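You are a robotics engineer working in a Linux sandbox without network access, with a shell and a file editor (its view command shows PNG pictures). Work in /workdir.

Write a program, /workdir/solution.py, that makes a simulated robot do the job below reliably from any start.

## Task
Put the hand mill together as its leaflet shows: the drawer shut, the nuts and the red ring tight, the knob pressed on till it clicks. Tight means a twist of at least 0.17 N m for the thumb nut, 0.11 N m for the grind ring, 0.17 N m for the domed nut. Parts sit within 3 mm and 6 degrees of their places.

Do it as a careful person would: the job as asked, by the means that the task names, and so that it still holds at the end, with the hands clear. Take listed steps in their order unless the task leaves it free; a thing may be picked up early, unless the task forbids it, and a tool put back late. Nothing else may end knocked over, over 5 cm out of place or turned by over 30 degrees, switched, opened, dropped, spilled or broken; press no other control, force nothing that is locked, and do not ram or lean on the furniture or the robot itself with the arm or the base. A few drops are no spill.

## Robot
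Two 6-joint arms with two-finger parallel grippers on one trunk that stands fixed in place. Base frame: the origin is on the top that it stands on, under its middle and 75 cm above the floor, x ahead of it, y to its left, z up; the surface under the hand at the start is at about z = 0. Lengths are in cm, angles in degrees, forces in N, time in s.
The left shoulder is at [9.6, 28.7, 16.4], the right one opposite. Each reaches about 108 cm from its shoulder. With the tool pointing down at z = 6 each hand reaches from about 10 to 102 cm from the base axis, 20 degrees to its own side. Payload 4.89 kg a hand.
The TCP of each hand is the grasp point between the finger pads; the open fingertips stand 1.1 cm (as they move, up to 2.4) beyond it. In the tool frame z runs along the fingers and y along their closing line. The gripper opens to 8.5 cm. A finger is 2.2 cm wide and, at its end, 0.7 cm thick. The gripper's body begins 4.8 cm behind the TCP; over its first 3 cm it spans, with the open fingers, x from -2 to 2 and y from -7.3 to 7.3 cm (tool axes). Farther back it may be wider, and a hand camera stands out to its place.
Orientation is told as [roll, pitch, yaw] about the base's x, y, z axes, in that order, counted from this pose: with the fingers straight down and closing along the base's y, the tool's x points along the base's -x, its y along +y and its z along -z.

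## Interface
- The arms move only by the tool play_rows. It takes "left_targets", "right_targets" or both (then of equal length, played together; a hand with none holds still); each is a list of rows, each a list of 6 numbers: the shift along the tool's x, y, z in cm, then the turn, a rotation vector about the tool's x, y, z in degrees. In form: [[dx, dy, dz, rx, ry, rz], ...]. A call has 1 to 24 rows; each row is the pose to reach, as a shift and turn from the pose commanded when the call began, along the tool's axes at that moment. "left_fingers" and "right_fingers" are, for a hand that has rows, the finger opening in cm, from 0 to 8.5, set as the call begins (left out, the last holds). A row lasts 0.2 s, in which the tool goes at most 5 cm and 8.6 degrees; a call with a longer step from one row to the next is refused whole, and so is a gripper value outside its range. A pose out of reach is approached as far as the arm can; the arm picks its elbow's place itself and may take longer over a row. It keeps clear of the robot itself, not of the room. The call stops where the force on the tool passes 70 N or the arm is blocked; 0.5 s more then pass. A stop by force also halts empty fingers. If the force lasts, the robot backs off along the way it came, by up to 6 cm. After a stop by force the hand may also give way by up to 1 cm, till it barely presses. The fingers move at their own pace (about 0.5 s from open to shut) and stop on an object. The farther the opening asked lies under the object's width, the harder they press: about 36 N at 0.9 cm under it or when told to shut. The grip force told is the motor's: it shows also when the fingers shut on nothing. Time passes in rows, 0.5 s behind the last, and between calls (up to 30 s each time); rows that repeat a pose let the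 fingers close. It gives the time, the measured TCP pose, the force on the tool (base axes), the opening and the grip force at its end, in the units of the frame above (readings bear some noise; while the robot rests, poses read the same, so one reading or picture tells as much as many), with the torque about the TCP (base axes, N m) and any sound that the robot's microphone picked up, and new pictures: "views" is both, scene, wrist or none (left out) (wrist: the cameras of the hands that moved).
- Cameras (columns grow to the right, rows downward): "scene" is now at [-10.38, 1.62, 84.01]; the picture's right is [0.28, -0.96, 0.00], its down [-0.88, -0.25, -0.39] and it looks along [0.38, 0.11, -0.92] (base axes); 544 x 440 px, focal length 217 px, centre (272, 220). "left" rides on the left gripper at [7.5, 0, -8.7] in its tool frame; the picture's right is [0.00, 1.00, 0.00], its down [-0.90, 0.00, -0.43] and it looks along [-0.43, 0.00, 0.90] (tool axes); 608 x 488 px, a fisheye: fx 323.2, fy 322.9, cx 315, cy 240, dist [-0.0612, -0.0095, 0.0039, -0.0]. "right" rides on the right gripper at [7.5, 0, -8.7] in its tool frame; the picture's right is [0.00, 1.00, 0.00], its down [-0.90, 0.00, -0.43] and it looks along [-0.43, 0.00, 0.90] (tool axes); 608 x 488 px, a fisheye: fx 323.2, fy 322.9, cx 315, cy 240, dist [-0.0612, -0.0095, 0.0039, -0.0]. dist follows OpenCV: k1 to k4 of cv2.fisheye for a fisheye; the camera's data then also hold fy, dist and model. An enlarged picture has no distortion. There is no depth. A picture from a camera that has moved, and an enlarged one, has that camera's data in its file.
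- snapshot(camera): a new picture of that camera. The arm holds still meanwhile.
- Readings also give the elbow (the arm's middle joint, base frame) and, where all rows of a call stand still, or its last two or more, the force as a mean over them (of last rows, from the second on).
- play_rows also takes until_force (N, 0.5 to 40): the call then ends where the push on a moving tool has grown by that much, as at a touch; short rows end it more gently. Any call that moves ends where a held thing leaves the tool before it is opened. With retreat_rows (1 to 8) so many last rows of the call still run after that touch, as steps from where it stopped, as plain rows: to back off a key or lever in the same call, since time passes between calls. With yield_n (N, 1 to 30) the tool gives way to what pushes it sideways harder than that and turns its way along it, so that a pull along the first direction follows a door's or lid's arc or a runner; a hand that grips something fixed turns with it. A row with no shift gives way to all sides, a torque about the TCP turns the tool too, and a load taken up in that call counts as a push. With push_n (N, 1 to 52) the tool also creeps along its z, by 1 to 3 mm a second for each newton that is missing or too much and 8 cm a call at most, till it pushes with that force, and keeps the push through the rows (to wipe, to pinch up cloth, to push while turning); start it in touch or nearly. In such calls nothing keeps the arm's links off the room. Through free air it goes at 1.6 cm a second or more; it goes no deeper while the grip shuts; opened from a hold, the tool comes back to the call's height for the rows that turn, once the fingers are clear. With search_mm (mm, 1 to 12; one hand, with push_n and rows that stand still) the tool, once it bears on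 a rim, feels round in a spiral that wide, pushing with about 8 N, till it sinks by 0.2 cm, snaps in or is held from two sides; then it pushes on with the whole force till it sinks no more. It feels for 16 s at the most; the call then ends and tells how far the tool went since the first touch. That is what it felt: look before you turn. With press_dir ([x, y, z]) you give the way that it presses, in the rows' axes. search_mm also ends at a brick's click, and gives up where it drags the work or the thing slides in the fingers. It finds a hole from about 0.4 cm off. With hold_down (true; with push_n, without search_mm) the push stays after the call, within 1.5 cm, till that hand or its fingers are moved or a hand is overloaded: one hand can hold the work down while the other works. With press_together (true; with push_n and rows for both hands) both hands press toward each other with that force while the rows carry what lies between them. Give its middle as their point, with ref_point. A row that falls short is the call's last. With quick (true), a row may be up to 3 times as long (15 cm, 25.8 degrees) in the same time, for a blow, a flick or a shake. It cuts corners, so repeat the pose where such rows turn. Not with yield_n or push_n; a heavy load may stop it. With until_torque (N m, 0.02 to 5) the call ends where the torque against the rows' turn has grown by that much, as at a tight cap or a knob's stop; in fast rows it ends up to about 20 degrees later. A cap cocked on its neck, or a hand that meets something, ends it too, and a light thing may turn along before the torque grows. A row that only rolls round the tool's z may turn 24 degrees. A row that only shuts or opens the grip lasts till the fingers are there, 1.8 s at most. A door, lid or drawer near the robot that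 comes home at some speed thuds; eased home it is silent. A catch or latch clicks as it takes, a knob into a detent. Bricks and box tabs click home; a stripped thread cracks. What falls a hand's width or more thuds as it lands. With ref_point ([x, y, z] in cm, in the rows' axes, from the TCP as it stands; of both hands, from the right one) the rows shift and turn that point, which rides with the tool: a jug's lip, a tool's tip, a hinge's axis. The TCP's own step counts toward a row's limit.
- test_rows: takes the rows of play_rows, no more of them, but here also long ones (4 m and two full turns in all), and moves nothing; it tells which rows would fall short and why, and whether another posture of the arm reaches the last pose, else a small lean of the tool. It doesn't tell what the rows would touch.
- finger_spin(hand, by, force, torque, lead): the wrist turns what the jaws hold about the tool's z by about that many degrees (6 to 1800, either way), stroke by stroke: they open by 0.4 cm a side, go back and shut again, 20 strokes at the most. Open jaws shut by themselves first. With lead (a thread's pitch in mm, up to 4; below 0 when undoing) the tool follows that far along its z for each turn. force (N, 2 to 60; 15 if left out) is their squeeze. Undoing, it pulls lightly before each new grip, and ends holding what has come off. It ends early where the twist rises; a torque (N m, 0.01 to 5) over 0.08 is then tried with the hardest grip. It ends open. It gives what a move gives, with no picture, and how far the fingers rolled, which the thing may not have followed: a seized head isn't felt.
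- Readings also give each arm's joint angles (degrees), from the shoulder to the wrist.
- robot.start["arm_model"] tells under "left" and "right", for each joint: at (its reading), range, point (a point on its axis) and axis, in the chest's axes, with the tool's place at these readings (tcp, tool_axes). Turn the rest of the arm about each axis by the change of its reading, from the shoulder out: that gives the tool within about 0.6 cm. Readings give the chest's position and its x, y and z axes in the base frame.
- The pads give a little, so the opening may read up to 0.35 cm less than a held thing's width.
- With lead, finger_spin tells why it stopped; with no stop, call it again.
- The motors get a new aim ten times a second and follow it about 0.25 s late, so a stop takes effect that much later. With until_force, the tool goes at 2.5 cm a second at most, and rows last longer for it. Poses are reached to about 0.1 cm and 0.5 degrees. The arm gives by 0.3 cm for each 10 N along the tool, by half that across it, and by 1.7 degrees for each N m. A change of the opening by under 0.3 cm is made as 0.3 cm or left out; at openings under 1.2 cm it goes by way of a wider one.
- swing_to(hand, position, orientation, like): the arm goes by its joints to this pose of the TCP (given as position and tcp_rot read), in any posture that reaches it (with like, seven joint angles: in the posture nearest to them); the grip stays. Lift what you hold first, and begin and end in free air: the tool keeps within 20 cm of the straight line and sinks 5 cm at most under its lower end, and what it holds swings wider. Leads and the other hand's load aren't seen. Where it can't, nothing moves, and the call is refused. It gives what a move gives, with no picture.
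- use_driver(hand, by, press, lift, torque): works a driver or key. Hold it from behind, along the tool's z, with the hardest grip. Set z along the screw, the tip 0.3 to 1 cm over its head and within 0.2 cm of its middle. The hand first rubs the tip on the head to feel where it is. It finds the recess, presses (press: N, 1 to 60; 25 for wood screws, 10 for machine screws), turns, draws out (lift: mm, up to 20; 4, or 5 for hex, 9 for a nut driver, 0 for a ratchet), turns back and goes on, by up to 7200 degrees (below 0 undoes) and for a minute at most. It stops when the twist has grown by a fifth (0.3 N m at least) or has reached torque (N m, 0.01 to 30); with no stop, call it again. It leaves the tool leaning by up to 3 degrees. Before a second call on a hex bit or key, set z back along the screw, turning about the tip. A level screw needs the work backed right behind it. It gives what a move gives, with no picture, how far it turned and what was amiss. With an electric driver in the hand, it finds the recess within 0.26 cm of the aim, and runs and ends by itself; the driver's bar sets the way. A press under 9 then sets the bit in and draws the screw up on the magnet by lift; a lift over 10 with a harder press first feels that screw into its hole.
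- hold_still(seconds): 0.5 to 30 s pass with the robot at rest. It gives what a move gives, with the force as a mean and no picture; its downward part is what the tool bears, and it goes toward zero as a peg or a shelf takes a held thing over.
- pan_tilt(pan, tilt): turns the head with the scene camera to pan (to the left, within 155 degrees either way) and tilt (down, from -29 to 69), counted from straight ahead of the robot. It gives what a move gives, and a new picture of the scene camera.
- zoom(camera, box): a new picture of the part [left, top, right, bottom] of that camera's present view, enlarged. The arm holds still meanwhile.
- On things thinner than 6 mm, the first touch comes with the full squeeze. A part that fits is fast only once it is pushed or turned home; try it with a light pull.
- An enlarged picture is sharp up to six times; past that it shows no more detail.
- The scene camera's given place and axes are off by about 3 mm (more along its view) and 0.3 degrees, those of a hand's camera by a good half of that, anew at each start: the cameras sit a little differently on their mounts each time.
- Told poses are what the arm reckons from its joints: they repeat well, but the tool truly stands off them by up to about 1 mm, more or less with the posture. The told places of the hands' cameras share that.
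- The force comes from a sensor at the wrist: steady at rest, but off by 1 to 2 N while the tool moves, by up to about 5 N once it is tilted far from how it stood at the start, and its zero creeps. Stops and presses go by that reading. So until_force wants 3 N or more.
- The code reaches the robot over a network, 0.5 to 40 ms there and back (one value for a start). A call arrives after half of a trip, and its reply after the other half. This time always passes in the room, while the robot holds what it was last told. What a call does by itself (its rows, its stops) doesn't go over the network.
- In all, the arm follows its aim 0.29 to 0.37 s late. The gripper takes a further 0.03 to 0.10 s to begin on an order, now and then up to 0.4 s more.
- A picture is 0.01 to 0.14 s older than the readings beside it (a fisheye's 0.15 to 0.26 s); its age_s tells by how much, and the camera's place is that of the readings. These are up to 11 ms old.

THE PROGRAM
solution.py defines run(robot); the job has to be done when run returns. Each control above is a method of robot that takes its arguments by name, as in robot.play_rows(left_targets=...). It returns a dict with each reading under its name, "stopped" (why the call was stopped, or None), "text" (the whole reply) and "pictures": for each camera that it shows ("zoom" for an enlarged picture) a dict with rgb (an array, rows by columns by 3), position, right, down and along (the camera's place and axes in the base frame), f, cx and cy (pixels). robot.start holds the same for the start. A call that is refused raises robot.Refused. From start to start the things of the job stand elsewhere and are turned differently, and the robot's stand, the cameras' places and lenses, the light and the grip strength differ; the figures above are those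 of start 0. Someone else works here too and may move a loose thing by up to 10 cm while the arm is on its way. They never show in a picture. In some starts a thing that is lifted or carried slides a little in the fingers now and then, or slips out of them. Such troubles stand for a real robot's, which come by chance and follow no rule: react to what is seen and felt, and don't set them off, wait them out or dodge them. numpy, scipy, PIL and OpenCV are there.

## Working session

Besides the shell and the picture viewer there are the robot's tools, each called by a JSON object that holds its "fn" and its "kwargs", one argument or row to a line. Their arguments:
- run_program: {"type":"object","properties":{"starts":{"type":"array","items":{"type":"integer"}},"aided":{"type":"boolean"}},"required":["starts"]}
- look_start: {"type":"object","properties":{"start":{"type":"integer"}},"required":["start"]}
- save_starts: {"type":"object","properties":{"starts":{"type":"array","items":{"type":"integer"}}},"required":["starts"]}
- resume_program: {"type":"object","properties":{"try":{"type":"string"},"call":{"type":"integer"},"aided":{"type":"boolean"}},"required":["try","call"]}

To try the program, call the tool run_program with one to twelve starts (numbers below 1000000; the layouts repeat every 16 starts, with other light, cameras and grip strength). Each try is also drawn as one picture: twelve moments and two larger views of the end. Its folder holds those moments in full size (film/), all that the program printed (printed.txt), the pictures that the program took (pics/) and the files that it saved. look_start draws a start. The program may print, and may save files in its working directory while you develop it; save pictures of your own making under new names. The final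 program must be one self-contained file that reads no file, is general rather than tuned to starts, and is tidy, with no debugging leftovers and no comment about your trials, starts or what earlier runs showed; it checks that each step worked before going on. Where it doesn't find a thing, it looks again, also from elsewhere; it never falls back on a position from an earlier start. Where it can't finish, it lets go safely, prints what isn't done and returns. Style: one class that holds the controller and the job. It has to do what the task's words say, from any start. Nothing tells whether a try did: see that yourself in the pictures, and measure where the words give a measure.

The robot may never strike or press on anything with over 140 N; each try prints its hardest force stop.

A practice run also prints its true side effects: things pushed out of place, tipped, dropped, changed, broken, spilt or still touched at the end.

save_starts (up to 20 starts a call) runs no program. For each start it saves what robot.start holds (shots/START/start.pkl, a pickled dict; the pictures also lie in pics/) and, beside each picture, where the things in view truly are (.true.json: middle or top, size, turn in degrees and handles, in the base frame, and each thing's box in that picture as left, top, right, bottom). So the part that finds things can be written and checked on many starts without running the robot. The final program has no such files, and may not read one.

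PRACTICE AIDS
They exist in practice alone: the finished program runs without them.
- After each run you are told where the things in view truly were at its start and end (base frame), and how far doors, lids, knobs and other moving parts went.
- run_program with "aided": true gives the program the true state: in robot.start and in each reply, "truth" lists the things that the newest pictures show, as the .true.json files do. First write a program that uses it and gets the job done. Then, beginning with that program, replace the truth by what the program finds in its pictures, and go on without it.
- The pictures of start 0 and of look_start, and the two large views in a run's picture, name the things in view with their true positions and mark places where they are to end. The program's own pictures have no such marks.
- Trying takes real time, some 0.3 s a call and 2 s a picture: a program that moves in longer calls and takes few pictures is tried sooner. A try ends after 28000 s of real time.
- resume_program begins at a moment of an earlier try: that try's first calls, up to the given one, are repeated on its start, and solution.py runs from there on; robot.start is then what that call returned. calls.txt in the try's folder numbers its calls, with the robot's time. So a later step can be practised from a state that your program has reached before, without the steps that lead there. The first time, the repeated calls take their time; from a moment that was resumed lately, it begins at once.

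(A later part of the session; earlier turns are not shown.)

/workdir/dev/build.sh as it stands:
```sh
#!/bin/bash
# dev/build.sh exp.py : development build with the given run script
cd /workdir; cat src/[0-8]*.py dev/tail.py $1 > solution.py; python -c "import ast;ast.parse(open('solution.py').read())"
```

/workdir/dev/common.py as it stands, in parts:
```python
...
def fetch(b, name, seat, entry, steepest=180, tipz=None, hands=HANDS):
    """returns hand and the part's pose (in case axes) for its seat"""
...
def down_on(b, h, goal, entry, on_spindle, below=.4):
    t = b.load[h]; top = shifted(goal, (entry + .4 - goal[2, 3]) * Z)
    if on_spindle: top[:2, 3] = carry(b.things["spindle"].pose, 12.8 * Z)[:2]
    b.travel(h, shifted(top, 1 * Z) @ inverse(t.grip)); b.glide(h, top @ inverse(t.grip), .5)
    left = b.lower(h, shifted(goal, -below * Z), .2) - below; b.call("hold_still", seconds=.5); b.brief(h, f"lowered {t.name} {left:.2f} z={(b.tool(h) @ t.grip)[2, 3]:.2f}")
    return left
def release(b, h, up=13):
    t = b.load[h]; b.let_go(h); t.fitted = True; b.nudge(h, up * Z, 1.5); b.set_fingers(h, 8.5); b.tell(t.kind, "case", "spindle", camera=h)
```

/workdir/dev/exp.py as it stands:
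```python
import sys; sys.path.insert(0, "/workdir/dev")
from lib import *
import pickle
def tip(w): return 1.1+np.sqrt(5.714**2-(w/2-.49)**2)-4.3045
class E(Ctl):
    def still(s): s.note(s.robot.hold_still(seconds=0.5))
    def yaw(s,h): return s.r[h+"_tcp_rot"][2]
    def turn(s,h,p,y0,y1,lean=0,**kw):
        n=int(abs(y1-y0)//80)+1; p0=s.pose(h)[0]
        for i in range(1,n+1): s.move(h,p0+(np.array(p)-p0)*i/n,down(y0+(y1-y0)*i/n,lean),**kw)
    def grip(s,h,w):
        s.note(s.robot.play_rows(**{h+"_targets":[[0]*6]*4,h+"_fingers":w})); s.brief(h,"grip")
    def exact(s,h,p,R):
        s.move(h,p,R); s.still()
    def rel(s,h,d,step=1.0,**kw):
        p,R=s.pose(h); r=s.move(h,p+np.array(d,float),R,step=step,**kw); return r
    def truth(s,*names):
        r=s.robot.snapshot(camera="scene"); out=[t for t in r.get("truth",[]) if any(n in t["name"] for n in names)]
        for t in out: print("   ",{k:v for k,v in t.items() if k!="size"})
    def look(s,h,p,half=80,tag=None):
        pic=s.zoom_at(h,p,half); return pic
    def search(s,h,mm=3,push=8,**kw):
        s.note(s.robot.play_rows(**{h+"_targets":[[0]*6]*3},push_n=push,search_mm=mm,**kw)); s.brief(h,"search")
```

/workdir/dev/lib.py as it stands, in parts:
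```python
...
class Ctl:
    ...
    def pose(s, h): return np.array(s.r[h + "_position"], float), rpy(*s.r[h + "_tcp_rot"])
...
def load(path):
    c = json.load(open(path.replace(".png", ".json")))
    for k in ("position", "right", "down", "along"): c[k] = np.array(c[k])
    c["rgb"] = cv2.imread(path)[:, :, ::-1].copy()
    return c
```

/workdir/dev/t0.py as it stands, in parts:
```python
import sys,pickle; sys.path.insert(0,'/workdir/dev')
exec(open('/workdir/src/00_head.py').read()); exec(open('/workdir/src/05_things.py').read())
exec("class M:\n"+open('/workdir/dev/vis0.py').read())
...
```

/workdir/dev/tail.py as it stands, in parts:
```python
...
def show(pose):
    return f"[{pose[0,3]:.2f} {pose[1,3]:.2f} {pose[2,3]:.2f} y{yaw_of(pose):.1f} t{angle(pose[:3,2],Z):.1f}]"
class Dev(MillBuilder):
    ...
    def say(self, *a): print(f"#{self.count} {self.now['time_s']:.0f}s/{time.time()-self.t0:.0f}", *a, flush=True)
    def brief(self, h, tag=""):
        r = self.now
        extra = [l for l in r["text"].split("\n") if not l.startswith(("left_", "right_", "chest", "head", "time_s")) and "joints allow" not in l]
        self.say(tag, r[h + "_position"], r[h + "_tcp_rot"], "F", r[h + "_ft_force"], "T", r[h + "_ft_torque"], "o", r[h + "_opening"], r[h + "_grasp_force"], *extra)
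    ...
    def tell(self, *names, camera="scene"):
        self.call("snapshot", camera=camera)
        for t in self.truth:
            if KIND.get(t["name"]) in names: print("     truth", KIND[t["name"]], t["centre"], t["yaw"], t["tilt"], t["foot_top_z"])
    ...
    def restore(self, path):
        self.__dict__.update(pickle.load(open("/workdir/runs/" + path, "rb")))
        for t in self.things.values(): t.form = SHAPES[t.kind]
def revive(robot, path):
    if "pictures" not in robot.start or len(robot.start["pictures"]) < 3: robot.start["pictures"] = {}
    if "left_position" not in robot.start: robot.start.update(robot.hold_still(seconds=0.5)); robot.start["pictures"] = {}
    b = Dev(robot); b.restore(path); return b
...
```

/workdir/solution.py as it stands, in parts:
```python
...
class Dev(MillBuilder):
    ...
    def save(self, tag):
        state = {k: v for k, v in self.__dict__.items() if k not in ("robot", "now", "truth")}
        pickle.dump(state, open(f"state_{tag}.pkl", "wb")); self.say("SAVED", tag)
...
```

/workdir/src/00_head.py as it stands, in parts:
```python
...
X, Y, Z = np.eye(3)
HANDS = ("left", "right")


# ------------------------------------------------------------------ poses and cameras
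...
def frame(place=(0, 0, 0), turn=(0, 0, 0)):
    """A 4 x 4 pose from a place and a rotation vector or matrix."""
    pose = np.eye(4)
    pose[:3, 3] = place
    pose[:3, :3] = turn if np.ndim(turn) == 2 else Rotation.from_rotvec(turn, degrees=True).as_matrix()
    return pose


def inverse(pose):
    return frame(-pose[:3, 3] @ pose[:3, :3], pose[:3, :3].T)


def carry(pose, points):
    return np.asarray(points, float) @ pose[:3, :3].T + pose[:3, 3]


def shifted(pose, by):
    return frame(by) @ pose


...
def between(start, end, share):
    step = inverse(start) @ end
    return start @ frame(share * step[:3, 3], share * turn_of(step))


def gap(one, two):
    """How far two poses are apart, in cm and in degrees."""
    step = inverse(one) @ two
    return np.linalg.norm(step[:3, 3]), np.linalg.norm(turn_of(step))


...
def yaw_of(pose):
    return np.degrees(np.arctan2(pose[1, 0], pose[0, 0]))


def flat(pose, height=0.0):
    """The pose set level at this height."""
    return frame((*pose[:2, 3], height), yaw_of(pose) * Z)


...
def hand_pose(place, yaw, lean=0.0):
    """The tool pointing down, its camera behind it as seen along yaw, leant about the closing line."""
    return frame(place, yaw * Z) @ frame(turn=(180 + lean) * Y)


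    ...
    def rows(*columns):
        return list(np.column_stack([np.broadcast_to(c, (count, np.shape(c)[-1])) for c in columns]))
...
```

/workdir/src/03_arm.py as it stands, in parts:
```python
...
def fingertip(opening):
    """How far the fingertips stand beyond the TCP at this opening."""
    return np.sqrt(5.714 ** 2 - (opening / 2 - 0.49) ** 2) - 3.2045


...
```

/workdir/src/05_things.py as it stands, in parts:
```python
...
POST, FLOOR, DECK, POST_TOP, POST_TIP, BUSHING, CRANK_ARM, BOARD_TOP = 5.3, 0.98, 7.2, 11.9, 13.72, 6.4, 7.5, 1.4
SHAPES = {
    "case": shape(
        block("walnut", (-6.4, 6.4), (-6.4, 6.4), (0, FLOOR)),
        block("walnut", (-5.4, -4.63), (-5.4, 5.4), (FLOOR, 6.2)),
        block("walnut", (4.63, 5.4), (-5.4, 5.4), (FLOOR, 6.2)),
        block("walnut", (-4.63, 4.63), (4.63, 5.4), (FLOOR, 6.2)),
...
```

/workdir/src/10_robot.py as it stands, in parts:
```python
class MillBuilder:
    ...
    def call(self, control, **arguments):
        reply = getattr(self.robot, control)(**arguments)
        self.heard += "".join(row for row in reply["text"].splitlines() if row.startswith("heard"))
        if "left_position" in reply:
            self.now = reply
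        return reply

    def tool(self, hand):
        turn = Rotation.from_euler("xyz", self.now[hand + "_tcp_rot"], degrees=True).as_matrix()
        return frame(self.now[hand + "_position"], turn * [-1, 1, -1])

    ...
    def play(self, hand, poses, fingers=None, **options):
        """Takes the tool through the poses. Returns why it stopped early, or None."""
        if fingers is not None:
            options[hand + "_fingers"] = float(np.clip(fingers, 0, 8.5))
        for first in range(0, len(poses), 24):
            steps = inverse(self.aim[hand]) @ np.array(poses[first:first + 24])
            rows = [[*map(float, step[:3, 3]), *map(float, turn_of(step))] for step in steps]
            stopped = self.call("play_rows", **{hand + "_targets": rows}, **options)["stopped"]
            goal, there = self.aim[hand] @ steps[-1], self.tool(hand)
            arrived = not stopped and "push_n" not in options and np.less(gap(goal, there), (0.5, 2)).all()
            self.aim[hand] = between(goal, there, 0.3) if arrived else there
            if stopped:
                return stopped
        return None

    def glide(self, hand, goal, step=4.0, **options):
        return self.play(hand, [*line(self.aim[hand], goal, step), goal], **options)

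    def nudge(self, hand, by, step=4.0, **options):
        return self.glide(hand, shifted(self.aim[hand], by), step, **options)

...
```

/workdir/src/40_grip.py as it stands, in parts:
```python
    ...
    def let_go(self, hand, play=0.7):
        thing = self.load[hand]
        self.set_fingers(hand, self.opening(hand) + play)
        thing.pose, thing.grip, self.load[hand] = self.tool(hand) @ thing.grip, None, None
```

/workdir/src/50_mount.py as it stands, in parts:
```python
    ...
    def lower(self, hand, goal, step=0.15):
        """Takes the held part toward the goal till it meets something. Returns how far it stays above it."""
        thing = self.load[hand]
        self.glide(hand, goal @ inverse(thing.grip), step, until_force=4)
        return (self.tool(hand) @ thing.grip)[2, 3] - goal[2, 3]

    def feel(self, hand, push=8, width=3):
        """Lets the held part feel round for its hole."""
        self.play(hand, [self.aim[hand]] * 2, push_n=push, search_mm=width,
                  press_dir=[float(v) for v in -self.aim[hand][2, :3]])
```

View /workdir/runs/015_start0/film.png

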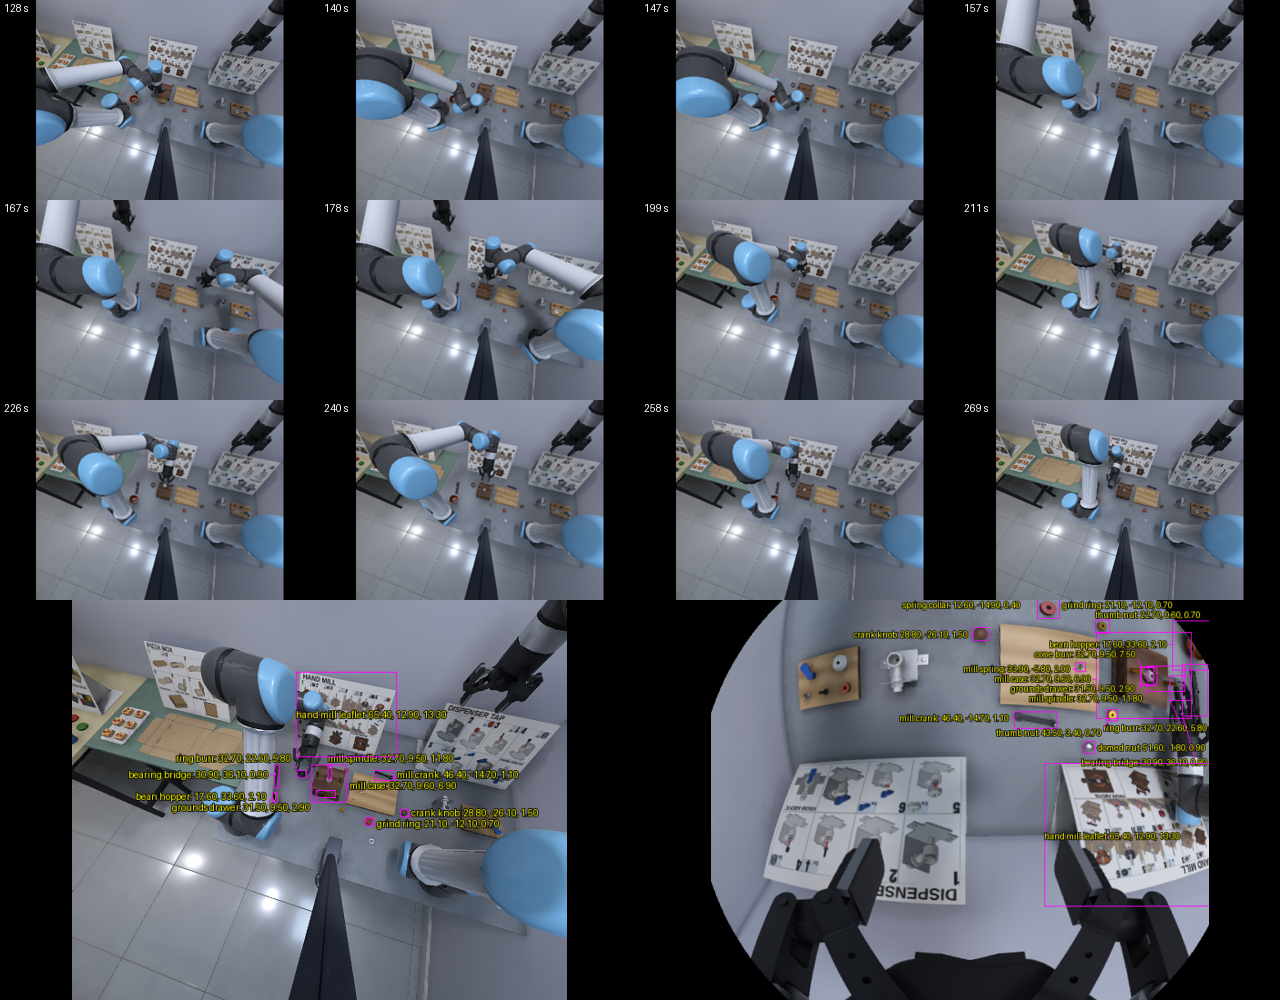

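```bash
cd /workdir; ls runs/015_start0 runs/015_start0/film; tail -18 runs/015_start0/calls.txt | cut -c1-300
```

```text
runs/015_start0:
calls.txt
dbg
film
film.png
pics
printed.txt
solution.py
state_cone.pkl
state_spindle.pkl

runs/015_start0/film:
00_128s.png
01_140s.png
02_147s.png
03_157s.png
04_167s.png
05_178s.png
06_199s.png
07_211s.png
08_226s.png
09_240s.png
10_258s.png
11_269s.png
119 235.9 s hold_still
120 237.3 s play_rows
121 239.9 s play_rows
122 241.6 s play_rows
123 241.6 s snapshot
124 244.4 s play_rows
125 244.4 s zoom
126 249.2 s play_rows
127 249.3 s zoom
128 258.3 s play_rows
129 258.3 s zoom
130 259.6 s play_rows
131 262.0 s play_rows
132 263.5 s play_rows
133 264.9 s play_rows
134 266.1 s play_rows
135 266.2 s zoom
136 269.1 s play_rows
```

```bash
cd /workdir; python -c "
from PIL import Image
ims=[Image.open(f'runs/015_start0/film/{n}.png') for n in ('09_240s','10_258s','11_269s')]
print(ims[0].size)
ims=[i.crop((60,20,380,300)).resize((640,560),Image.LANCZOS) for i in ims]
o=Image.new('RGB',(1920,560))
for k,i in enumerate(ims): o.paste(i,(640*k,0))
o.save('pics/a.png')"
cat > dev/e4.py <<'E'
def run(robot):
    print(robot.start["text"])
    r = robot.hold_still(seconds=0.5); print(r["text"])
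E
cp dev/e4.py solution.py
```

```text
(640, 400)
```

View /workdir/pics/a.png

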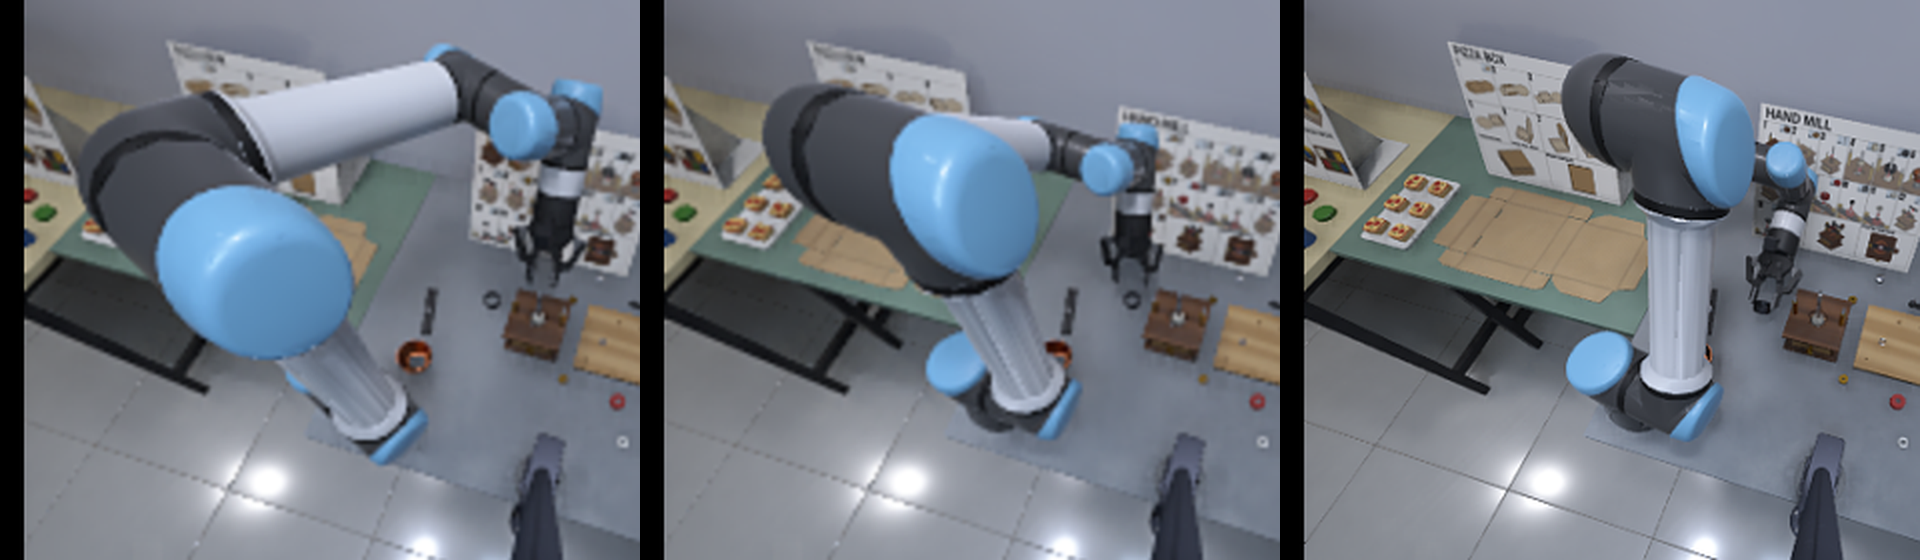

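{"fn": "resume_program", "kwargs": {
  "try": "015_start0",
  "call": 134
}}

```text
start 0: the program ran to its end; ended at 267 s after 1 calls; force stops 0; side effects: mill ring is still touched; picture: runs/016_start0/film.png
truly, at the start (base frame, cm): mill case middle [32.0, 9.6, 6.9], turned -90.0 degrees; grounds drawer middle [14.9, 19.7, 1.9], turned 104.0 degrees; mill spindle middle [40.3, -19.5, 6.8], turned -90.0 degrees; cone burr middle [47.2, 18.5, 0.9], turned -140.0 degrees; ring burr middle [37.9, 22.3, 0.9], turned 6.0 degrees; bean hopper middle [17.6, 33.6, 2.1], turned 178.0 degrees; bearing bridge middle [30.9, 36.1, 0.9], turned 14.0 degrees; mill spring middle [33.9, -5.8, 2.0], turned 103.0 degrees; mill crank middle [46.4, -14.7, 1.1], turned 82.0 degrees; thumb nut middle [43.5, 3.4, 0.7], turned 156.0 degrees; grind ring middle [21.1, -12.1, 0.7], turned -67.0 degrees; domed nut middle [51.6, -1.8, 0.9], turned 15.0 degrees; crank knob middle [28.8, -26.1, 1.5], turned 108.0 degrees; dispenser tap leaflet middle [64.2, -50.0, 13.3], turned -90.0 degrees; hand mill leaflet middle [64.2, 13.0, 13.3], turned -90.0 degrees; pizza box lid flap middle [38.5, 58.5, 0.2], turned to 0.0 degrees (shut 90.0, open 0.0)
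truly, at the end (base frame, cm): mill case middle [32.7, 9.6, 6.9], turned -90.0 degrees; grounds drawer middle [31.5, 9.5, 2.9], turned -90.0 degrees; mill spindle middle [32.7, 9.5, 11.8], turned -60.0 degrees; cone burr middle [32.7, 9.5, 7.5], turned -166.0 degrees; ring burr middle [38.1, 22.3, 4.2], turned 6.0 degrees; bean hopper middle [17.6, 33.6, 2.1], turned 178.0 degrees; bearing bridge middle [30.9, 36.1, 0.9], turned 14.0 degrees; mill spring middle [33.9, -5.8, 2.0], turned 103.0 degrees; spring collar middle [12.6, -14.9, 0.4], turned -154.0 degrees; mill crank middle [46.4, -14.7, 1.1], turned 82.0 degrees; thumb nut middle [43.5, 3.4, 0.7], turned 156.0 degrees; thumb nut middle [22.7, 0.6, 0.7], turned 12.0 degrees; grind ring middle [21.1, -12.1, 0.7], turned -67.0 degrees; domed nut middle [51.6, -1.8, 0.9], turned 15.0 degrees; crank knob middle [28.8, -26.1, 1.5], turned 108.0 degrees; hand mill leaflet middle [64.2, 13.0, 13.3], turned -90.0 degrees
truly, parts that move: pizza box lid flap turns from 90 (shut) to 0 (open) degrees: 0 at the start, 0 to 0 on the way, 0 at the end
time_s: 266.1
left_position: [38.65, 22.44, 6.43]
left_tcp_rot: [0.1, 29.8, 5.8]
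left_ft_force: [-0.3, 0.5, -1.3]
left_ft_torque: [-0.05, -0.08, 0.01]
left_opening: 4.2
left_grasp_force: 35.4
left_joint angles: [6.3, 11.0, 0.0, 120.1, 101.8, 84.1, 10.5]
left_elbow: [13.98, 40.4, 58.11]
right_position: [46.25, -28.28, 44.86]
right_tcp_rot: [0.0, -0.2, -0.2]
right_ft_force: [0.3, -0.1, -0.5]
right_ft_torque: [0.0, 0.05, -0.02]
right_opening: 8.51
right_grasp_force: 0.0
right_joint angles: [0.5, -10.0, 0.0, 84.1, 74.3, 90.0, 0.6]
right_elbow: [-1.42, -41.39, 58.31]
left joints allow a turn about the tool's z of: [180.0, -160.0]
chest position: [0.02, 0.01, 16.4]
chest axes: [[1.0, 0.0, 0.0], [0.0, 1.0, 0.0], [0.0, 0.0, 1.0]]
head pan, tilt: [16.1, 66.8]
time_s: 267.2
left_position: [38.66, 22.44, 6.43]
left_tcp_rot: [0.1, 29.8, 5.8]
left_ft_force: [-0.4, 0.6, -1.3]
left_mean force: [-0.4, 0.6, -1.31]
left_ft_torque: [-0.05, -0.09, 0.03]
left_opening: 4.2
left_grasp_force: 35.0
left_joint angles: [6.3, 11.0, 0.0, 120.1, 101.8, 84.1, 10.5]
left_elbow: [13.98, 40.4, 58.11]
right_position: [46.25, -28.28, 44.86]
right_tcp_rot: [0.0, -0.2, -0.2]
right_ft_force: [0.5, -0.3, -0.4]
right_mean force: [0.24, -0.25, -0.31]
right_ft_torque: [0.03, 0.08, -0.02]
right_opening: 8.51
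right_grasp_force: 0.1
right_joint angles: [0.5, -10.1, 0.0, 84.1, 74.3, 90.0, 0.6]
right_elbow: [-1.42, -41.39, 58.31]
chest position: [0.02, 0.01, 16.4]
chest axes: [[1.0, 0.0, 0.0], [0.0, 1.0, 0.0], [0.0, 0.0, 1.0]]
head pan, tilt: [16.1, 66.8]
```

```bash
cd /workdir; python - <<'E'
import pickle, numpy as np
for p in ("013_start0/state_cal","013_start0/state_drawer","014_start0/state_shut","015_start0/state_spindle","015_start0/state_cone"):
    s=pickle.load(open("runs/"+p+".pkl","rb"))
    print(p,[float("%.1e"%np.abs(a[:3,:3]@a[:3,:3].T-np.eye(3)).max()) for a in s["aim"].values()], max(np.abs(t.pose[:3,:3]@t.pose[:3,:3].T-np.eye(3)).max() for t in s["things"].values()))
E
```

```text
013_start0/state_cal [1.1e-13, 3.8e-13] 1.5543122344752192e-15
013_start0/state_drawer [1.2e-13, 9.1e-12] 1.5543122344752192e-15
014_start0/state_shut [1.1e-09, 9.1e-12] 4.884981308350689e-15
015_start0/state_spindle [2.3e-09, 2.5e-15] 4.3853809472693683e-14
015_start0/state_cone [0.0059, 4.9e-15] 1.3211653993039363e-13
```

```bash
cd /workdir; python - <<'E'
import re
s=open("src/00_head.py").read()
s=s.replace("""def inverse(pose):
    return frame(-pose[:3, 3] @ pose[:3, :3], pose[:3, :3].T)


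""","")
s=s.replace("""HANDS = ("left", "right")
""","""HANDS = ("left", "right")
inverse = np.linalg.inv
""")
open("src/00_head.py","w").write(s)
s=open("src/10_robot.py").read()
s=s.replace("between(goal, there, 0.3) if arrived","between(there, goal, 0.7) if arrived")
open("src/10_robot.py","w").write(s)
s=open("dev/tail.py").read()
s=s.replace("        for t in self.things.values(): t.form = SHAPES[t.kind]\n","        for t in self.things.values(): t.form = SHAPES[t.kind]\n        for h in HANDS: self.aim[h] = between(self.tool(h), self.aim[h], 1.0) if gap(self.tool(h), self.aim[h])[0] < .15 else self.tool(h)\n")
open("dev/tail.py","w").write(s)
E
cat > dev/e3.py <<'E'
def run(robot):
    b = revive(robot, "015_start0/state_cone.pkl")
    for name, z, entry, sp in (("burr", 6.7, 18.2, 1), ("hopper", 7.2, 18.2, 1), ("bridge", 11.9, 18.2, 1)):
        h, goal = fetch(b, name, frame(z * Z + (name == "cone") * .5 * Z), entry)
        left = down_on(b, h, goal, entry, sp)
        if left > .3: b.feel(h); b.brief(h, "felt"); b.lower(h, shifted(goal, -.4 * Z)); b.brief(h, "again")
        release(b, h); b.things[name].pose = flat(goal, z); b.save(name)
E
cat dev/common.py dev/e3.py > /tmp/e.py; dev/build.sh /tmp/e.py
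```

```text
(no output)
```

{"fn": "resume_program", "kwargs": {
  "try": "015_start0",
  "call": 123,
  "aided": true
}}

```text
start 0: the program ran to its end; ended at 416 s after 80 calls; force stops 0; side effects: none; picture: runs/017_start0/film.png
truly, at the start (base frame, cm): mill case middle [32.0, 9.6, 6.9], turned -90.0 degrees; grounds drawer middle [14.9, 19.7, 1.9], turned 104.0 degrees; mill spindle middle [40.3, -19.5, 6.8], turned -90.0 degrees; cone burr middle [47.2, 18.5, 0.9], turned -140.0 degrees; ring burr middle [37.9, 22.3, 0.9], turned 6.0 degrees; bean hopper middle [17.6, 33.6, 2.1], turned 178.0 degrees; bearing bridge middle [30.9, 36.1, 0.9], turned 14.0 degrees; mill spring middle [33.9, -5.8, 2.0], turned 103.0 degrees; mill crank middle [46.4, -14.7, 1.1], turned 82.0 degrees; thumb nut middle [43.5, 3.4, 0.7], turned 156.0 degrees; grind ring middle [21.1, -12.1, 0.7], turned -67.0 degrees; domed nut middle [51.6, -1.8, 0.9], turned 15.0 degrees; crank knob middle [28.8, -26.1, 1.5], turned 108.0 degrees; dispenser tap leaflet middle [64.2, -50.0, 13.3], turned -90.0 degrees; hand mill leaflet middle [64.2, 13.0, 13.3], turned -90.0 degrees; pizza box lid flap middle [38.5, 58.5, 0.2], turned to 0.0 degrees (shut 90.0, open 0.0)
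truly, at the end (base frame, cm): mill case middle [32.6, 9.5, 6.9], turned -89.0 degrees; grounds drawer middle [31.4, 9.4, 2.9], turned -89.0 degrees; mill spindle middle [32.6, 9.5, 11.8], turned -59.0 degrees; cone burr middle [32.6, 9.5, 7.5], turned -165.0 degrees; ring burr middle [32.6, 9.6, 7.5], turned 19.0 degrees; bean hopper middle [32.6, 9.6, 9.7], turned 166.0 degrees; bearing bridge middle [32.6, 9.5, 12.7], turned 91.0 degrees; mill spring middle [33.9, -5.8, 2.0], turned 103.0 degrees; spring collar middle [12.6, -14.9, 0.4], turned -154.0 degrees; mill crank middle [46.4, -14.7, 1.1], turned 82.0 degrees; thumb nut middle [43.5, 3.4, 0.7], turned 156.0 degrees; thumb nut middle [22.7, 0.6, 0.7], turned 12.0 degrees; grind ring middle [21.1, -12.1, 0.7], turned -67.0 degrees; domed nut middle [51.6, -1.8, 0.9], turned 15.0 degrees; crank knob middle [28.8, -26.1, 1.5], turned 108.0 degrees; mill parts board middle [34.8, -11.5, 1.1], turned -90.0 degrees
truly, parts that move: pizza box lid flap turns from 90 (shut) to 0 (open) degrees: 0 at the start, 0 to 0 on the way, 0 at the end
ved [ 0.05 -0.02 -0.05] [ 0.03 -0.16 -0.  ]
#162 322s/86 held [17.48, 33.51, 10.25] [0.0, 30.0, -47.0] F [0.2, 0.9, -1.1] T [-0.06, -0.03, 0.05] o 7.75 35.8
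#164 325s/88 mill case [32.68 9.62 0.14 y-90.0 t0.1] share 0.85 moved [0.04 0.04 0.02] [-0.   -0.    0.01]
#164 325s/88 tip spindle [32.67 9.60 5.47 y-30.0 t0.1] share 0.62 moved [-0.01 -0.   -0.  ] [-0.07 -0.06  0.  ]
#165 325s/89 in hand hopper [37.07 1.79 20.30 y-59.9 t0.3] share 0.91 moved [ 0.02  0.01 -0.  ] [-0.01  0.42 -0.  ]
#171 342s/97 lowered hopper 0.36 z=7.70 [32.72, 9.49, 11.47] [0.0, 30.1, -59.9] F [-0.1, 1.2, -0.6] T [-0.1, -0.05, 0.09] o 7.75 35.6
#172 360s/113 felt [32.69, 9.61, 11.36] [0.5, 30.1, -59.6] F [-3.7, -5.1, 7.7] T [-0.22, 0.21, 0.12] o 7.75 35.9 the left tool went since the first touch: [-0.05, 0.12, -0.12]
#173 361s/114 again [32.7, 9.58, 11.31] [0.4, 29.9, -59.3] F [0.1, 0.3, -1.1] T [-0.09, 0.0, 0.08] o 7.75 36.0 stopped in row 3 (left hand): the force on the tool changed by as much as was asked; the commanded pose now lies on the row's line, as far along as the tool got
     truth case [32.6, 9.5, 6.9] -89.0 0 [0.0, 13.7]
     truth spindle [32.6, 9.5, 11.8] -59.0 0 [5.4, 18.2]
     truth hopper [32.6, 9.6, 9.7] 166.0 0 [7.6, 11.8]
#177 366s/116 SAVED hopper
#181 374s/120 inspect bridge [30.80 36.09 0.01 y14.5 t0.1] share 0.86 moved [-0.1  -0.01  0.01] [0.02 0.11 0.5 ]
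#181 374s/120 plan bridge right lean 0 cost 1.1 [30.80 36.09 2.67 y-165.5 t180.0] [32.69 9.60 14.70 y-90.0 t179.9]
#185 385s/124 last look bridge [30.94 36.13 0.02 y14.4 t0.0] share 0.77 moved [0.14 0.03 0.02] [ 0.01 -0.04 -0.13]
#191 394s/128 in hand bridge [30.91 36.04 6.54 y14.5 t0.1] share 0.88 moved [ 0.1  -0.02 -0.05] [-0.06  0.15  0.13]
#191 394s/128 held [31.05, 36.12, 9.15] [-0.1, -0.1, 14.5] F [-0.8, -0.5, -1.1] T [0.06, -0.12, -0.02] o 2.39 36.0
#193 398s/131 mill case [32.65 9.56 0.08 y-89.4 t0.1] share 0.88 moved [-0.03 -0.06 -0.06] [-0.   -0.    0.59]
#193 398s/131 tip spindle [32.64 9.54 5.41 y-29.4 t0.1] share 0.76 moved [-0.  0. -0.] [0.08 0.11 0.  ]
#194 398s/131 in hand bridge [32.70 18.43 23.40 y89.5 t0.3] share 0.83 moved [ 0.01 -0.   -0.01] [-0.02  0.01 -0.  ]
#199 410s/140 lowered bridge -0.05 z=11.93 [32.64, 9.79, 14.54] [0.2, -0.2, 91.1] F [-0.3, -0.1, -0.2] T [0.0, -0.05, 0.0] o 2.39 36.1
     truth case [32.6, 9.5, 6.9] -89.0 0 [0.0, 13.7]
     truth spindle [32.6, 9.5, 11.8] -59.0 0 [5.4, 18.2]
     truth bridge [32.6, 9.5, 12.7] 91.0 0 [11.8, 13.6]
#203 416s/142 SAVED bridge
```

```bash
cd /workdir; head -24 runs/017_start0/printed.txt | cut -c1-260; ls runs/017_start0/dbg | tr '\n' ' '; cat dev/dbg.py
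```

```text
#127 249s/44 inspect burr [37.89 22.35 0.04 y6.0 t0.0] share 0.70 moved [-0.01  0.05  0.04] [-0.04 -0.01 -0.  ]
#127 249s/49 plan burr left lean 30 cost 1.525 [38.52 22.41 3.10 y-174.0 t150.0] [33.31 9.60 9.93 y-179.9 t150.0]
#129 258s/52 last look burr [37.92 22.32 0.01 y6.0 t0.0] share 0.85 moved [ 0.03 -0.03  0.01] [-0. -0. -0.]
#135 266s/56 in hand burr [37.98 22.29 6.62 y6.3 t0.1] share 0.89 moved [ 0.05 -0.01 -0.06] [-0.02 -0.05  0.  ]
#135 266s/56 held [38.59, 22.36, 9.65] [-0.1, 30.1, 6.2] F [-0.2, 0.7, -1.2] T [-0.06, -0.07, 0.03] o 4.2 35.2
#137 268s/58 mill case [32.64 9.58 0.12 y-90.0 t0.1] share 0.75 moved [-0.03 -0.04 -0.01] [-0.01  0.01 -0.04]
#137 268s/58 tip spindle [32.64 9.56 5.45 y-30.0 t0.1] share 0.63 moved [ 0.   -0.01  0.  ] [ 0.12 -0.21  0.  ]
#138 268s/59 in hand burr [41.66 9.57 20.39 y-0.0 t0.3] share 0.90 moved [ 0.02 -0.   -0.02] [ 0.    0.32 -0.  ]
#144 287s/67 lowered burr -0.08 z=6.74 [33.31, 9.58, 9.75] [0.3, 29.8, 0.6] F [-0.1, 1.0, 0.0] T [-0.14, -0.12, 0.09] o 4.2 34.7
     truth case [32.7, 9.6, 6.9] -90.0 0 [0.0, 13.7]
     truth spindle [32.7, 9.5, 11.8] -60.0 0 [5.4, 18.2]
     truth burr [32.7, 9.5, 7.5] 0.0 0 [6.6, 8.4]
#148 293s/71 SAVED burr
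#153 304s/76 inspect hopper [17.43 33.64 -0.06 y178.0 t0.2] share 0.77 moved [-0.17  0.04 -0.06] [-0.18  0.13 -0.  ]
#153 304s/79 plan hopper left lean 30 cost 0.0 [17.46 33.61 3.77 y133.0 t150.0] [32.67 9.53 11.09 y120.0 t149.9]
#156 313s/82 last look hopper [17.51 33.56 0.00 y178.0 t0.0] share 0.93 moved [ 0.08 -0.08  0.  ] [ 0. -0.  0.]
#162 322s/86 in hand hopper [17.43 33.53 6.47 y-46.9 t0.1] share 0.94 moved [ 0.05 -0.02 -0.05] [ 0.03 -0.16 -0.  ]
#162 322s/86 held [17.48, 33.51, 10.25] [0.0, 30.0, -47.0] F [0.2, 0.9, -1.1] T [-0.06, -0.03, 0.05] o 7.75 35.8
#164 325s/88 mill case [32.68 9.62 0.14 y-90.0 t0.1] share 0.85 moved [0.04 0.04 0.02] [-0.   -0.    0.01]
#164 325s/88 tip spindle [32.67 9.60 5.47 y-30.0 t0.1] share 0.62 moved [-0.01 -0.   -0.  ] [-0.07 -0.06  0.  ]
#165 325s/89 in hand hopper [37.07 1.79 20.30 y-59.9 t0.3] share 0.91 moved [ 0.02  0.01 -0.  ] [-0.01  0.42 -0.  ]
#171 342s/97 lowered hopper 0.36 z=7.70 [32.72, 9.49, 11.47] [0.0, 30.1, -59.9] F [-0.1, 1.2, -0.6] T [-0.1, -0.05, 0.09] o 7.75 35.6
#172 360s/113 felt [32.69, 9.61, 11.36] [0.5, 30.1, -59.6] F [-3.7, -5.1, 7.7] T [-0.22, 0.21, 0.12] o 7.75 35.9 the left tool went since the first touch: [-0.05, 0.12, -0.12]
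#173 361s/114 again [32.7, 9.58, 11.31] [0.4, 29.9, -59.3] F [0.1, 0.3, -1.1] T [-0.09, 0.0, 0.08] o 7.75 36.0 stopped in row 3 (left hand): the force on the tool changed by as much as was asked; the commanded pose now lies on the row's line, as far along as t
030_127_inspect_burr.jpg 031.pkl 031_127_inspect_burr.jpg 032.pkl 032_129_last_look_burr.jpg 033.pkl 033_135_in_hand_burr.jpg 034.pkl 034_137_mill_case.jpg 035.pkl 035_137_tip_spindle.jpg 036.pkl 036_138_in_hand_burr.jpg 037_153_inspect_hopper.jpg 038.pkl 038_153_inspect_hopper.jpg 039.pkl 039_156_last_look_hopper.jpg 040.pkl 040_162_in_hand_hopper.jpg 041.pkl 041_164_mill_case.jpg 042.pkl 042_164_tip_spindle.jpg 043.pkl 043_165_in_hand_hopper.jpg 044_181_inspect_bridge.jpg 045.pkl 045_181_inspect_bridge.jpg 046.pkl 046_185_last_look_bridge.jpg 047.pkl 047_191_in_hand_bridge.jpg 048.pkl 048_193_mill_case.jpg 049.pkl 049_193_tip_spindle.jpg 050.pkl 050_194_in_hand_bridge.jpg """python dev/dbg.py run pattern... : contact sheet of the debug pictures"""
import sys,glob,cv2,os; sys.path.insert(0,'/workdir/dev')
from sheet import sheet
run=glob.glob('/workdir/runs/'+sys.argv[1]+'*')[0]
fs=sorted({f for p in sys.argv[2:] or [''] for f in glob.glob(f'{run}/dbg/*{p}*.jpg')})
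n=len(fs); cols=min(n,3 if n<7 else 4 if n<13 else 6)
sheet([cv2.imread(f)[:,:,::-1] for f in fs],[os.path.basename(f)[:-4] for f in fs],'/workdir/pics/a.png',cols=cols,w=min(480,1500//cols),ratio=1); print(n)
```

View /workdir/runs/017_start0/film.png

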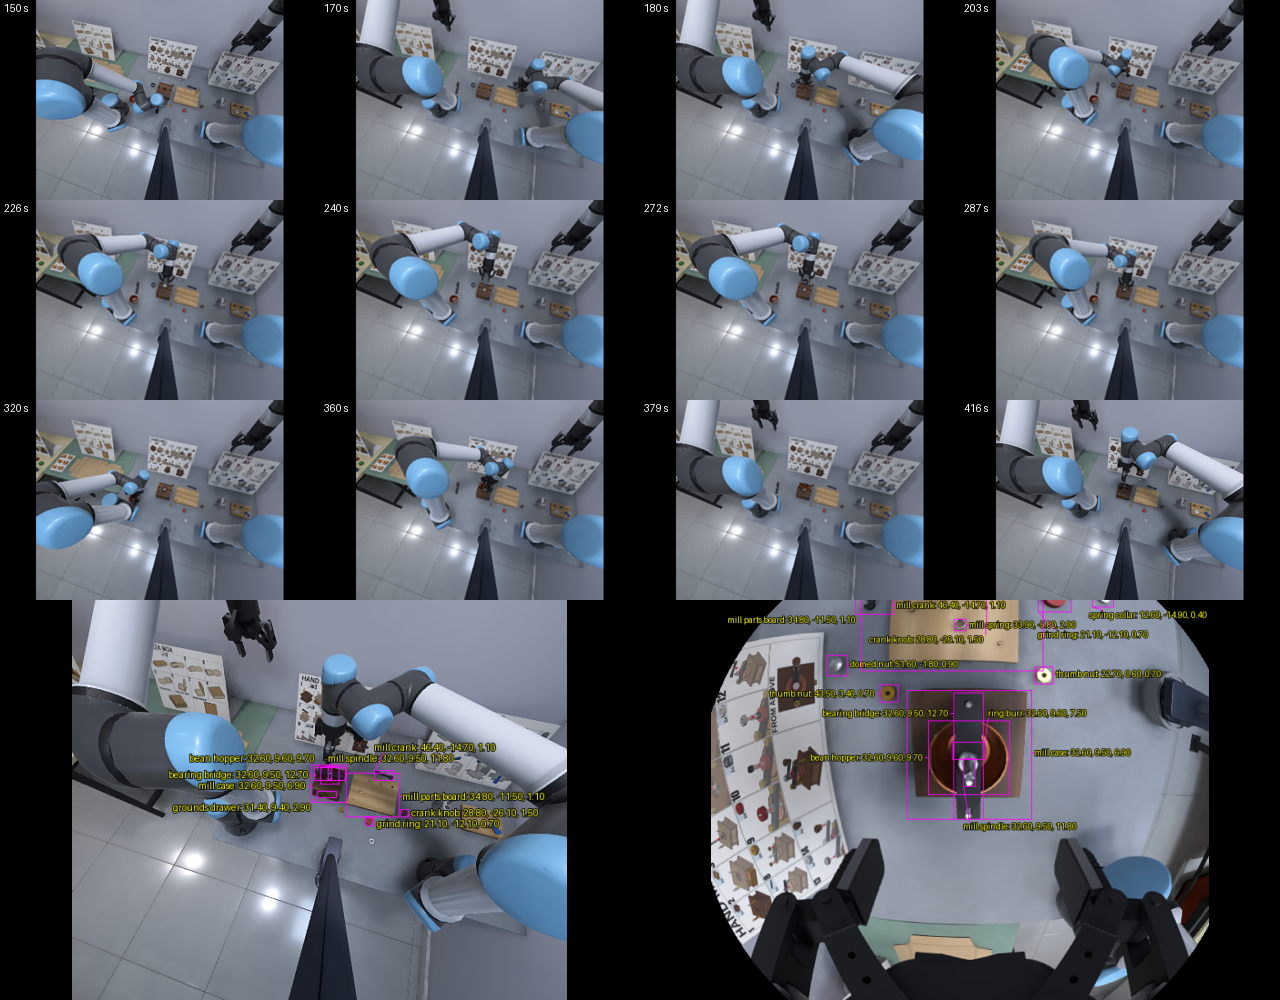

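```bash
cd /workdir
cat > dev/e4.py <<'E'
def run(robot):
    b = revive(robot, "017_start0/state_bridge.pkl"); C = b.things["case"].pose
    for n, z in (("burr", 6.6), ("hopper", 7.6), ("bridge", 11.8)): b.things[n].pose = flat(b.things[n].pose, z)
    print([(n, show(t.pose)) for n, t in b.things.items() if "nut" in n])
    h, goal = fetch(b, "nut1", frame((POST, 0, 12.9)), 13.7, 0)
    t = b.load[h]; down_on(b, h, goal, 13.7, 0); b.tell("nut", camera=h); b.save("nuton")
    for by in (90, 200, 720, 1800, 1800):
        b.call("finger_spin", hand=h, by=by, force=15, torque=0.25, lead=1.0); b.brief(h, f"spin {by}"); b.tell("nut", "case", camera=h)
E
cat dev/common.py dev/e4.py > /tmp/e.py; dev/build.sh /tmp/e.py
```

```text
(no output)
```

{"fn": "resume_program", "kwargs": {
  "try": "017_start0",
  "call": 203,
  "aided": true
}}

```text
start 0: the program ran to its end; ended at 671 s after 33 calls; force stops 0; side effects: none; picture: runs/018_start0/film.png
truly, at the start (base frame, cm): mill case middle [32.0, 9.6, 6.9], turned -90.0 degrees; grounds drawer middle [14.9, 19.7, 1.9], turned 104.0 degrees; mill spindle middle [40.3, -19.5, 6.8], turned -90.0 degrees; cone burr middle [47.2, 18.5, 0.9], turned -140.0 degrees; ring burr middle [37.9, 22.3, 0.9], turned 6.0 degrees; bean hopper middle [17.6, 33.6, 2.1], turned 178.0 degrees; bearing bridge middle [30.9, 36.1, 0.9], turned 14.0 degrees; mill spring middle [33.9, -5.8, 2.0], turned 103.0 degrees; mill crank middle [46.4, -14.7, 1.1], turned 82.0 degrees; thumb nut middle [43.5, 3.4, 0.7], turned 156.0 degrees; grind ring middle [21.1, -12.1, 0.7], turned -67.0 degrees; domed nut middle [51.6, -1.8, 0.9], turned 15.0 degrees; crank knob middle [28.8, -26.1, 1.5], turned 108.0 degrees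; dispenser tap leaflet middle [64.2, -50.0, 13.3], turned -90.0 degrees; hand mill leaflet middle [64.2, 13.0, 13.3], turned -90.0 degrees; pizza box lid flap middle [38.5, 58.5, 0.2], turned to 0.0 degrees (shut 90.0, open 0.0)
truly, at the end (base frame, cm): mill case middle [32.4, 9.3, 6.9], turned -92.0 degrees; grounds drawer middle [31.2, 9.2, 2.9], turned -92.0 degrees; mill spindle middle [32.4, 9.2, 11.8], turned -91.0 degrees; cone burr middle [32.5, 9.2, 7.5], turned 172.0 degrees; ring burr middle [32.5, 9.3, 7.5], turned 17.0 degrees; bean hopper middle [32.5, 9.3, 9.7], turned 165.0 degrees; bearing bridge middle [32.4, 9.3, 12.7], turned 88.0 degrees; mill spring middle [33.9, -5.8, 2.0], turned 103.0 degrees; spring collar middle [12.6, -14.9, 0.4], turned -154.0 degrees; mill crank middle [46.4, -14.7, 1.1], turned 82.0 degrees; thumb nut middle [32.3, 4.0, 13.3], turned 48.0 degrees; thumb nut middle [22.7, 0.6, 0.7], turned 12.0 degrees; grind ring middle [21.1, -12.1, 0.7], turned -67.0 degrees; domed nut middle [51.6, -1.8, 0.9], turned 15.0 degrees; crank knob middle [28.8, -26.1, 1.5], turned 108.0 degrees; mill parts board middle [34.8, -11.5, 1.1], turned -90.0 degrees
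truly, parts that move: pizza box lid flap turns from 90 (shut) to 0 (open) degrees: 0 at the start, 0 to 0 on the way, 0 at the end
0.11 -0.01 -0.  ] [0. 0. 0.]
#218 449s/87 in hand nut1 [43.53 3.52 6.51 y20.9 t2.2] share 0.77 moved [-0.08 -0.    0.  ] [-0.01  2.01 -0.  ]
#218 449s/87 held [43.45, 3.5, 9.25] [-0.3, 0.1, 20.9] F [-0.3, 0.2, -1.1] T [-0.01, -0.04, -0.01] o 2.13 36.0
#220 452s/89 mill case [32.53 9.60 0.09 y-89.3 t0.1] share 0.83 moved [-0.12  0.04  0.01] [0.   0.   0.08]
#220 452s/89 tip spindle [32.52 9.58 5.42 y-29.3 t0.4] share 0.57 moved [-0.  0.  0.] [0.11 0.34 0.  ]
#221 452s/90 in hand nut1 [32.73 4.17 18.77 y-59.2 t3.1] share 0.82 moved [ 0.02 -0.    0.01] [-0.    1.03 -0.  ]
#225 458s/93 lowered nut1 0.24 z=13.23 [32.48, 4.4, 15.97] [0.0, -3.1, -59.3] F [0.8, -2.9, -0.2] T [-0.09, -0.1, 0.01] o 2.13 36.0
     truth nut [32.6, 4.2, 13.9] 76.0 0 [13.2, 14.6]
     truth nut [22.7, 0.6, 0.7] 12.0 0 [0.0, 1.4]
#226 458s/94 SAVED nuton
#227 466s/99 spin 90 [32.49, 4.41, 15.98] [2.8, 0.3, -149.1] F [-0.3, 0.5, -0.1] T [-0.06, -0.04, 0.0] o 3.25 0.0 fingers rolled: 90.0 strokes: 2
     truth case [32.6, 9.5, 6.9] -90.0 0 [0.0, 13.7]
     truth nut [32.6, 4.2, 13.9] -14.0 0 [13.2, 14.6]
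     truth nut [22.7, 0.6, 0.7] 12.0 0 [0.0, 1.4]
#229 482s/109 spin 200 [32.47, 4.31, 15.89] [2.7, 0.9, -169.4] F [-0.3, 0.1, -0.5] T [-0.01, -0.03, 0.0] o 3.25 0.0 fingers rolled: 200.0 strokes: 2
     truth case [32.6, 9.5, 6.9] -90.0 0 [0.0, 13.7]
     truth nut [32.6, 4.2, 13.9] 145.0 0 [13.2, 14.6]
     truth nut [22.7, 0.6, 0.7] 12.0 0 [0.0, 1.4]
#231 531s/141 spin 720 [32.46, 4.13, 15.66] [2.3, 0.6, -169.9] F [-0.6, 0.1, -0.5] T [0.0, -0.07, -0.01] o 3.25 0.1 fingers rolled: 720.0 strokes: 5
     truth case [32.5, 9.4, 6.9] -90.0 0 [0.0, 13.7]
     truth nut [32.5, 4.1, 13.7] 145.0 0 [13.0, 14.4]
     truth nut [22.7, 0.6, 0.7] 12.0 0 [0.0, 1.4]
#233 608s/195 spin 1800 [32.19, 4.18, 16.36] [1.6, 1.7, 165.4] F [0.3, -2.2, -0.1] T [0.03, -0.01, -0.03] o 8.47 0.0 fingers rolled: 380.0 strokes: 5
     truth case [32.5, 9.4, 6.9] -91.0 0 [0.0, 13.7]
     truth nut [32.4, 4.1, 13.6] 121.0 0 [12.9, 14.3]
     truth nut [22.7, 0.6, 0.7] 12.0 0 [0.0, 1.4]
  STOP 235 finger_spin the twist at the wrist rose to the torque asked for
#235 671s/239 spin 1800 [32.25, 4.05, 16.09] [-0.3, -2.6, -28.6] F [0.3, 0.0, -0.5] T [0.02, 0.05, -0.01] o 3.25 0.1 fingers rolled: 786.0 strokes: 7 stopped: the twist at the wrist rose to the torque asked for
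     truth case [32.4, 9.3, 6.9] -92.0 0 [0.0, 13.7]
     truth nut [32.3, 4.0, 13.3] 48.0 0 [12.6, 14.0]
     truth nut [22.7, 0.6, 0.7] 12.0 0 [0.0, 1.4]
```

```bash
cd /workdir
cat >> src/50_mount.py <<'E'

    def roll(self, hand, degrees, step, fingers=None, wait=0, **options):
        """Turns the tool about its own axis, clockwise from above, after the fingers have had so many rows."""
        start, count = self.aim[hand], int(abs(degrees) / step) + 1
        turns = [start @ frame(turn=degrees * (k + 1) / count * Z) for k in range(count)]
        return self.play(hand, [start] * wait + turns, fingers, **options)
E
cat > dev/e4.py <<'E'
def run(robot):
    b = revive(robot, "018_start0/state_nuton.pkl"); h = [k for k in HANDS if b.load[k]][0]
    t = b.load[h]; b.let_go(h, 0.8); t.fitted = True; C = b.things["case"].pose; t.pose = C @ frame((POST, 0, 13.2))
    b.tell("nut", camera=h)
    mid = yaw_of(C) + 180 * round((yaw_of(b.tool(h)) + 180 - yaw_of(C)) / 180); b.say("mid", mid, h)
    top = hand_pose(carry(C, (POST, 0, 13.2 + .5 + fingertip(2.1))), mid + 55)
    b.glide(h, top); b.brief(h, "top")
    total = 0
    for k in range(17):
        stop = b.roll(h, 110, 23, 0, 3, until_torque=0.1); total += 110; b.brief(h, f"turn {k}")
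        if stop: break
        b.roll(h, -110, 23, 3.0, 2)
        if k % 3 == 2: b.nudge(h, -.1 * Z); b.tell("nut", "case", "spindle", camera=h)
    b.save("nearly")
    for k in range(6):
        stop = b.roll(h, 110, 6, 0, 3, until_torque=0.08); b.brief(h, f"slow {k}")
        if stop: break
        b.roll(h, -110, 23, 3.0, 2)
    for k in range(12):
        b.roll(h, 2, 3); b.brief(h, f"step {k}")
        if k % 3 == 2: b.tell("nut", "case", camera=h)
        if abs(b.now[h + "_ft_torque"][2]) > .36: break
E
cat dev/common.py dev/e4.py > /tmp/e.py; dev/build.sh /tmp/e.py
```

```text
(no output)
```

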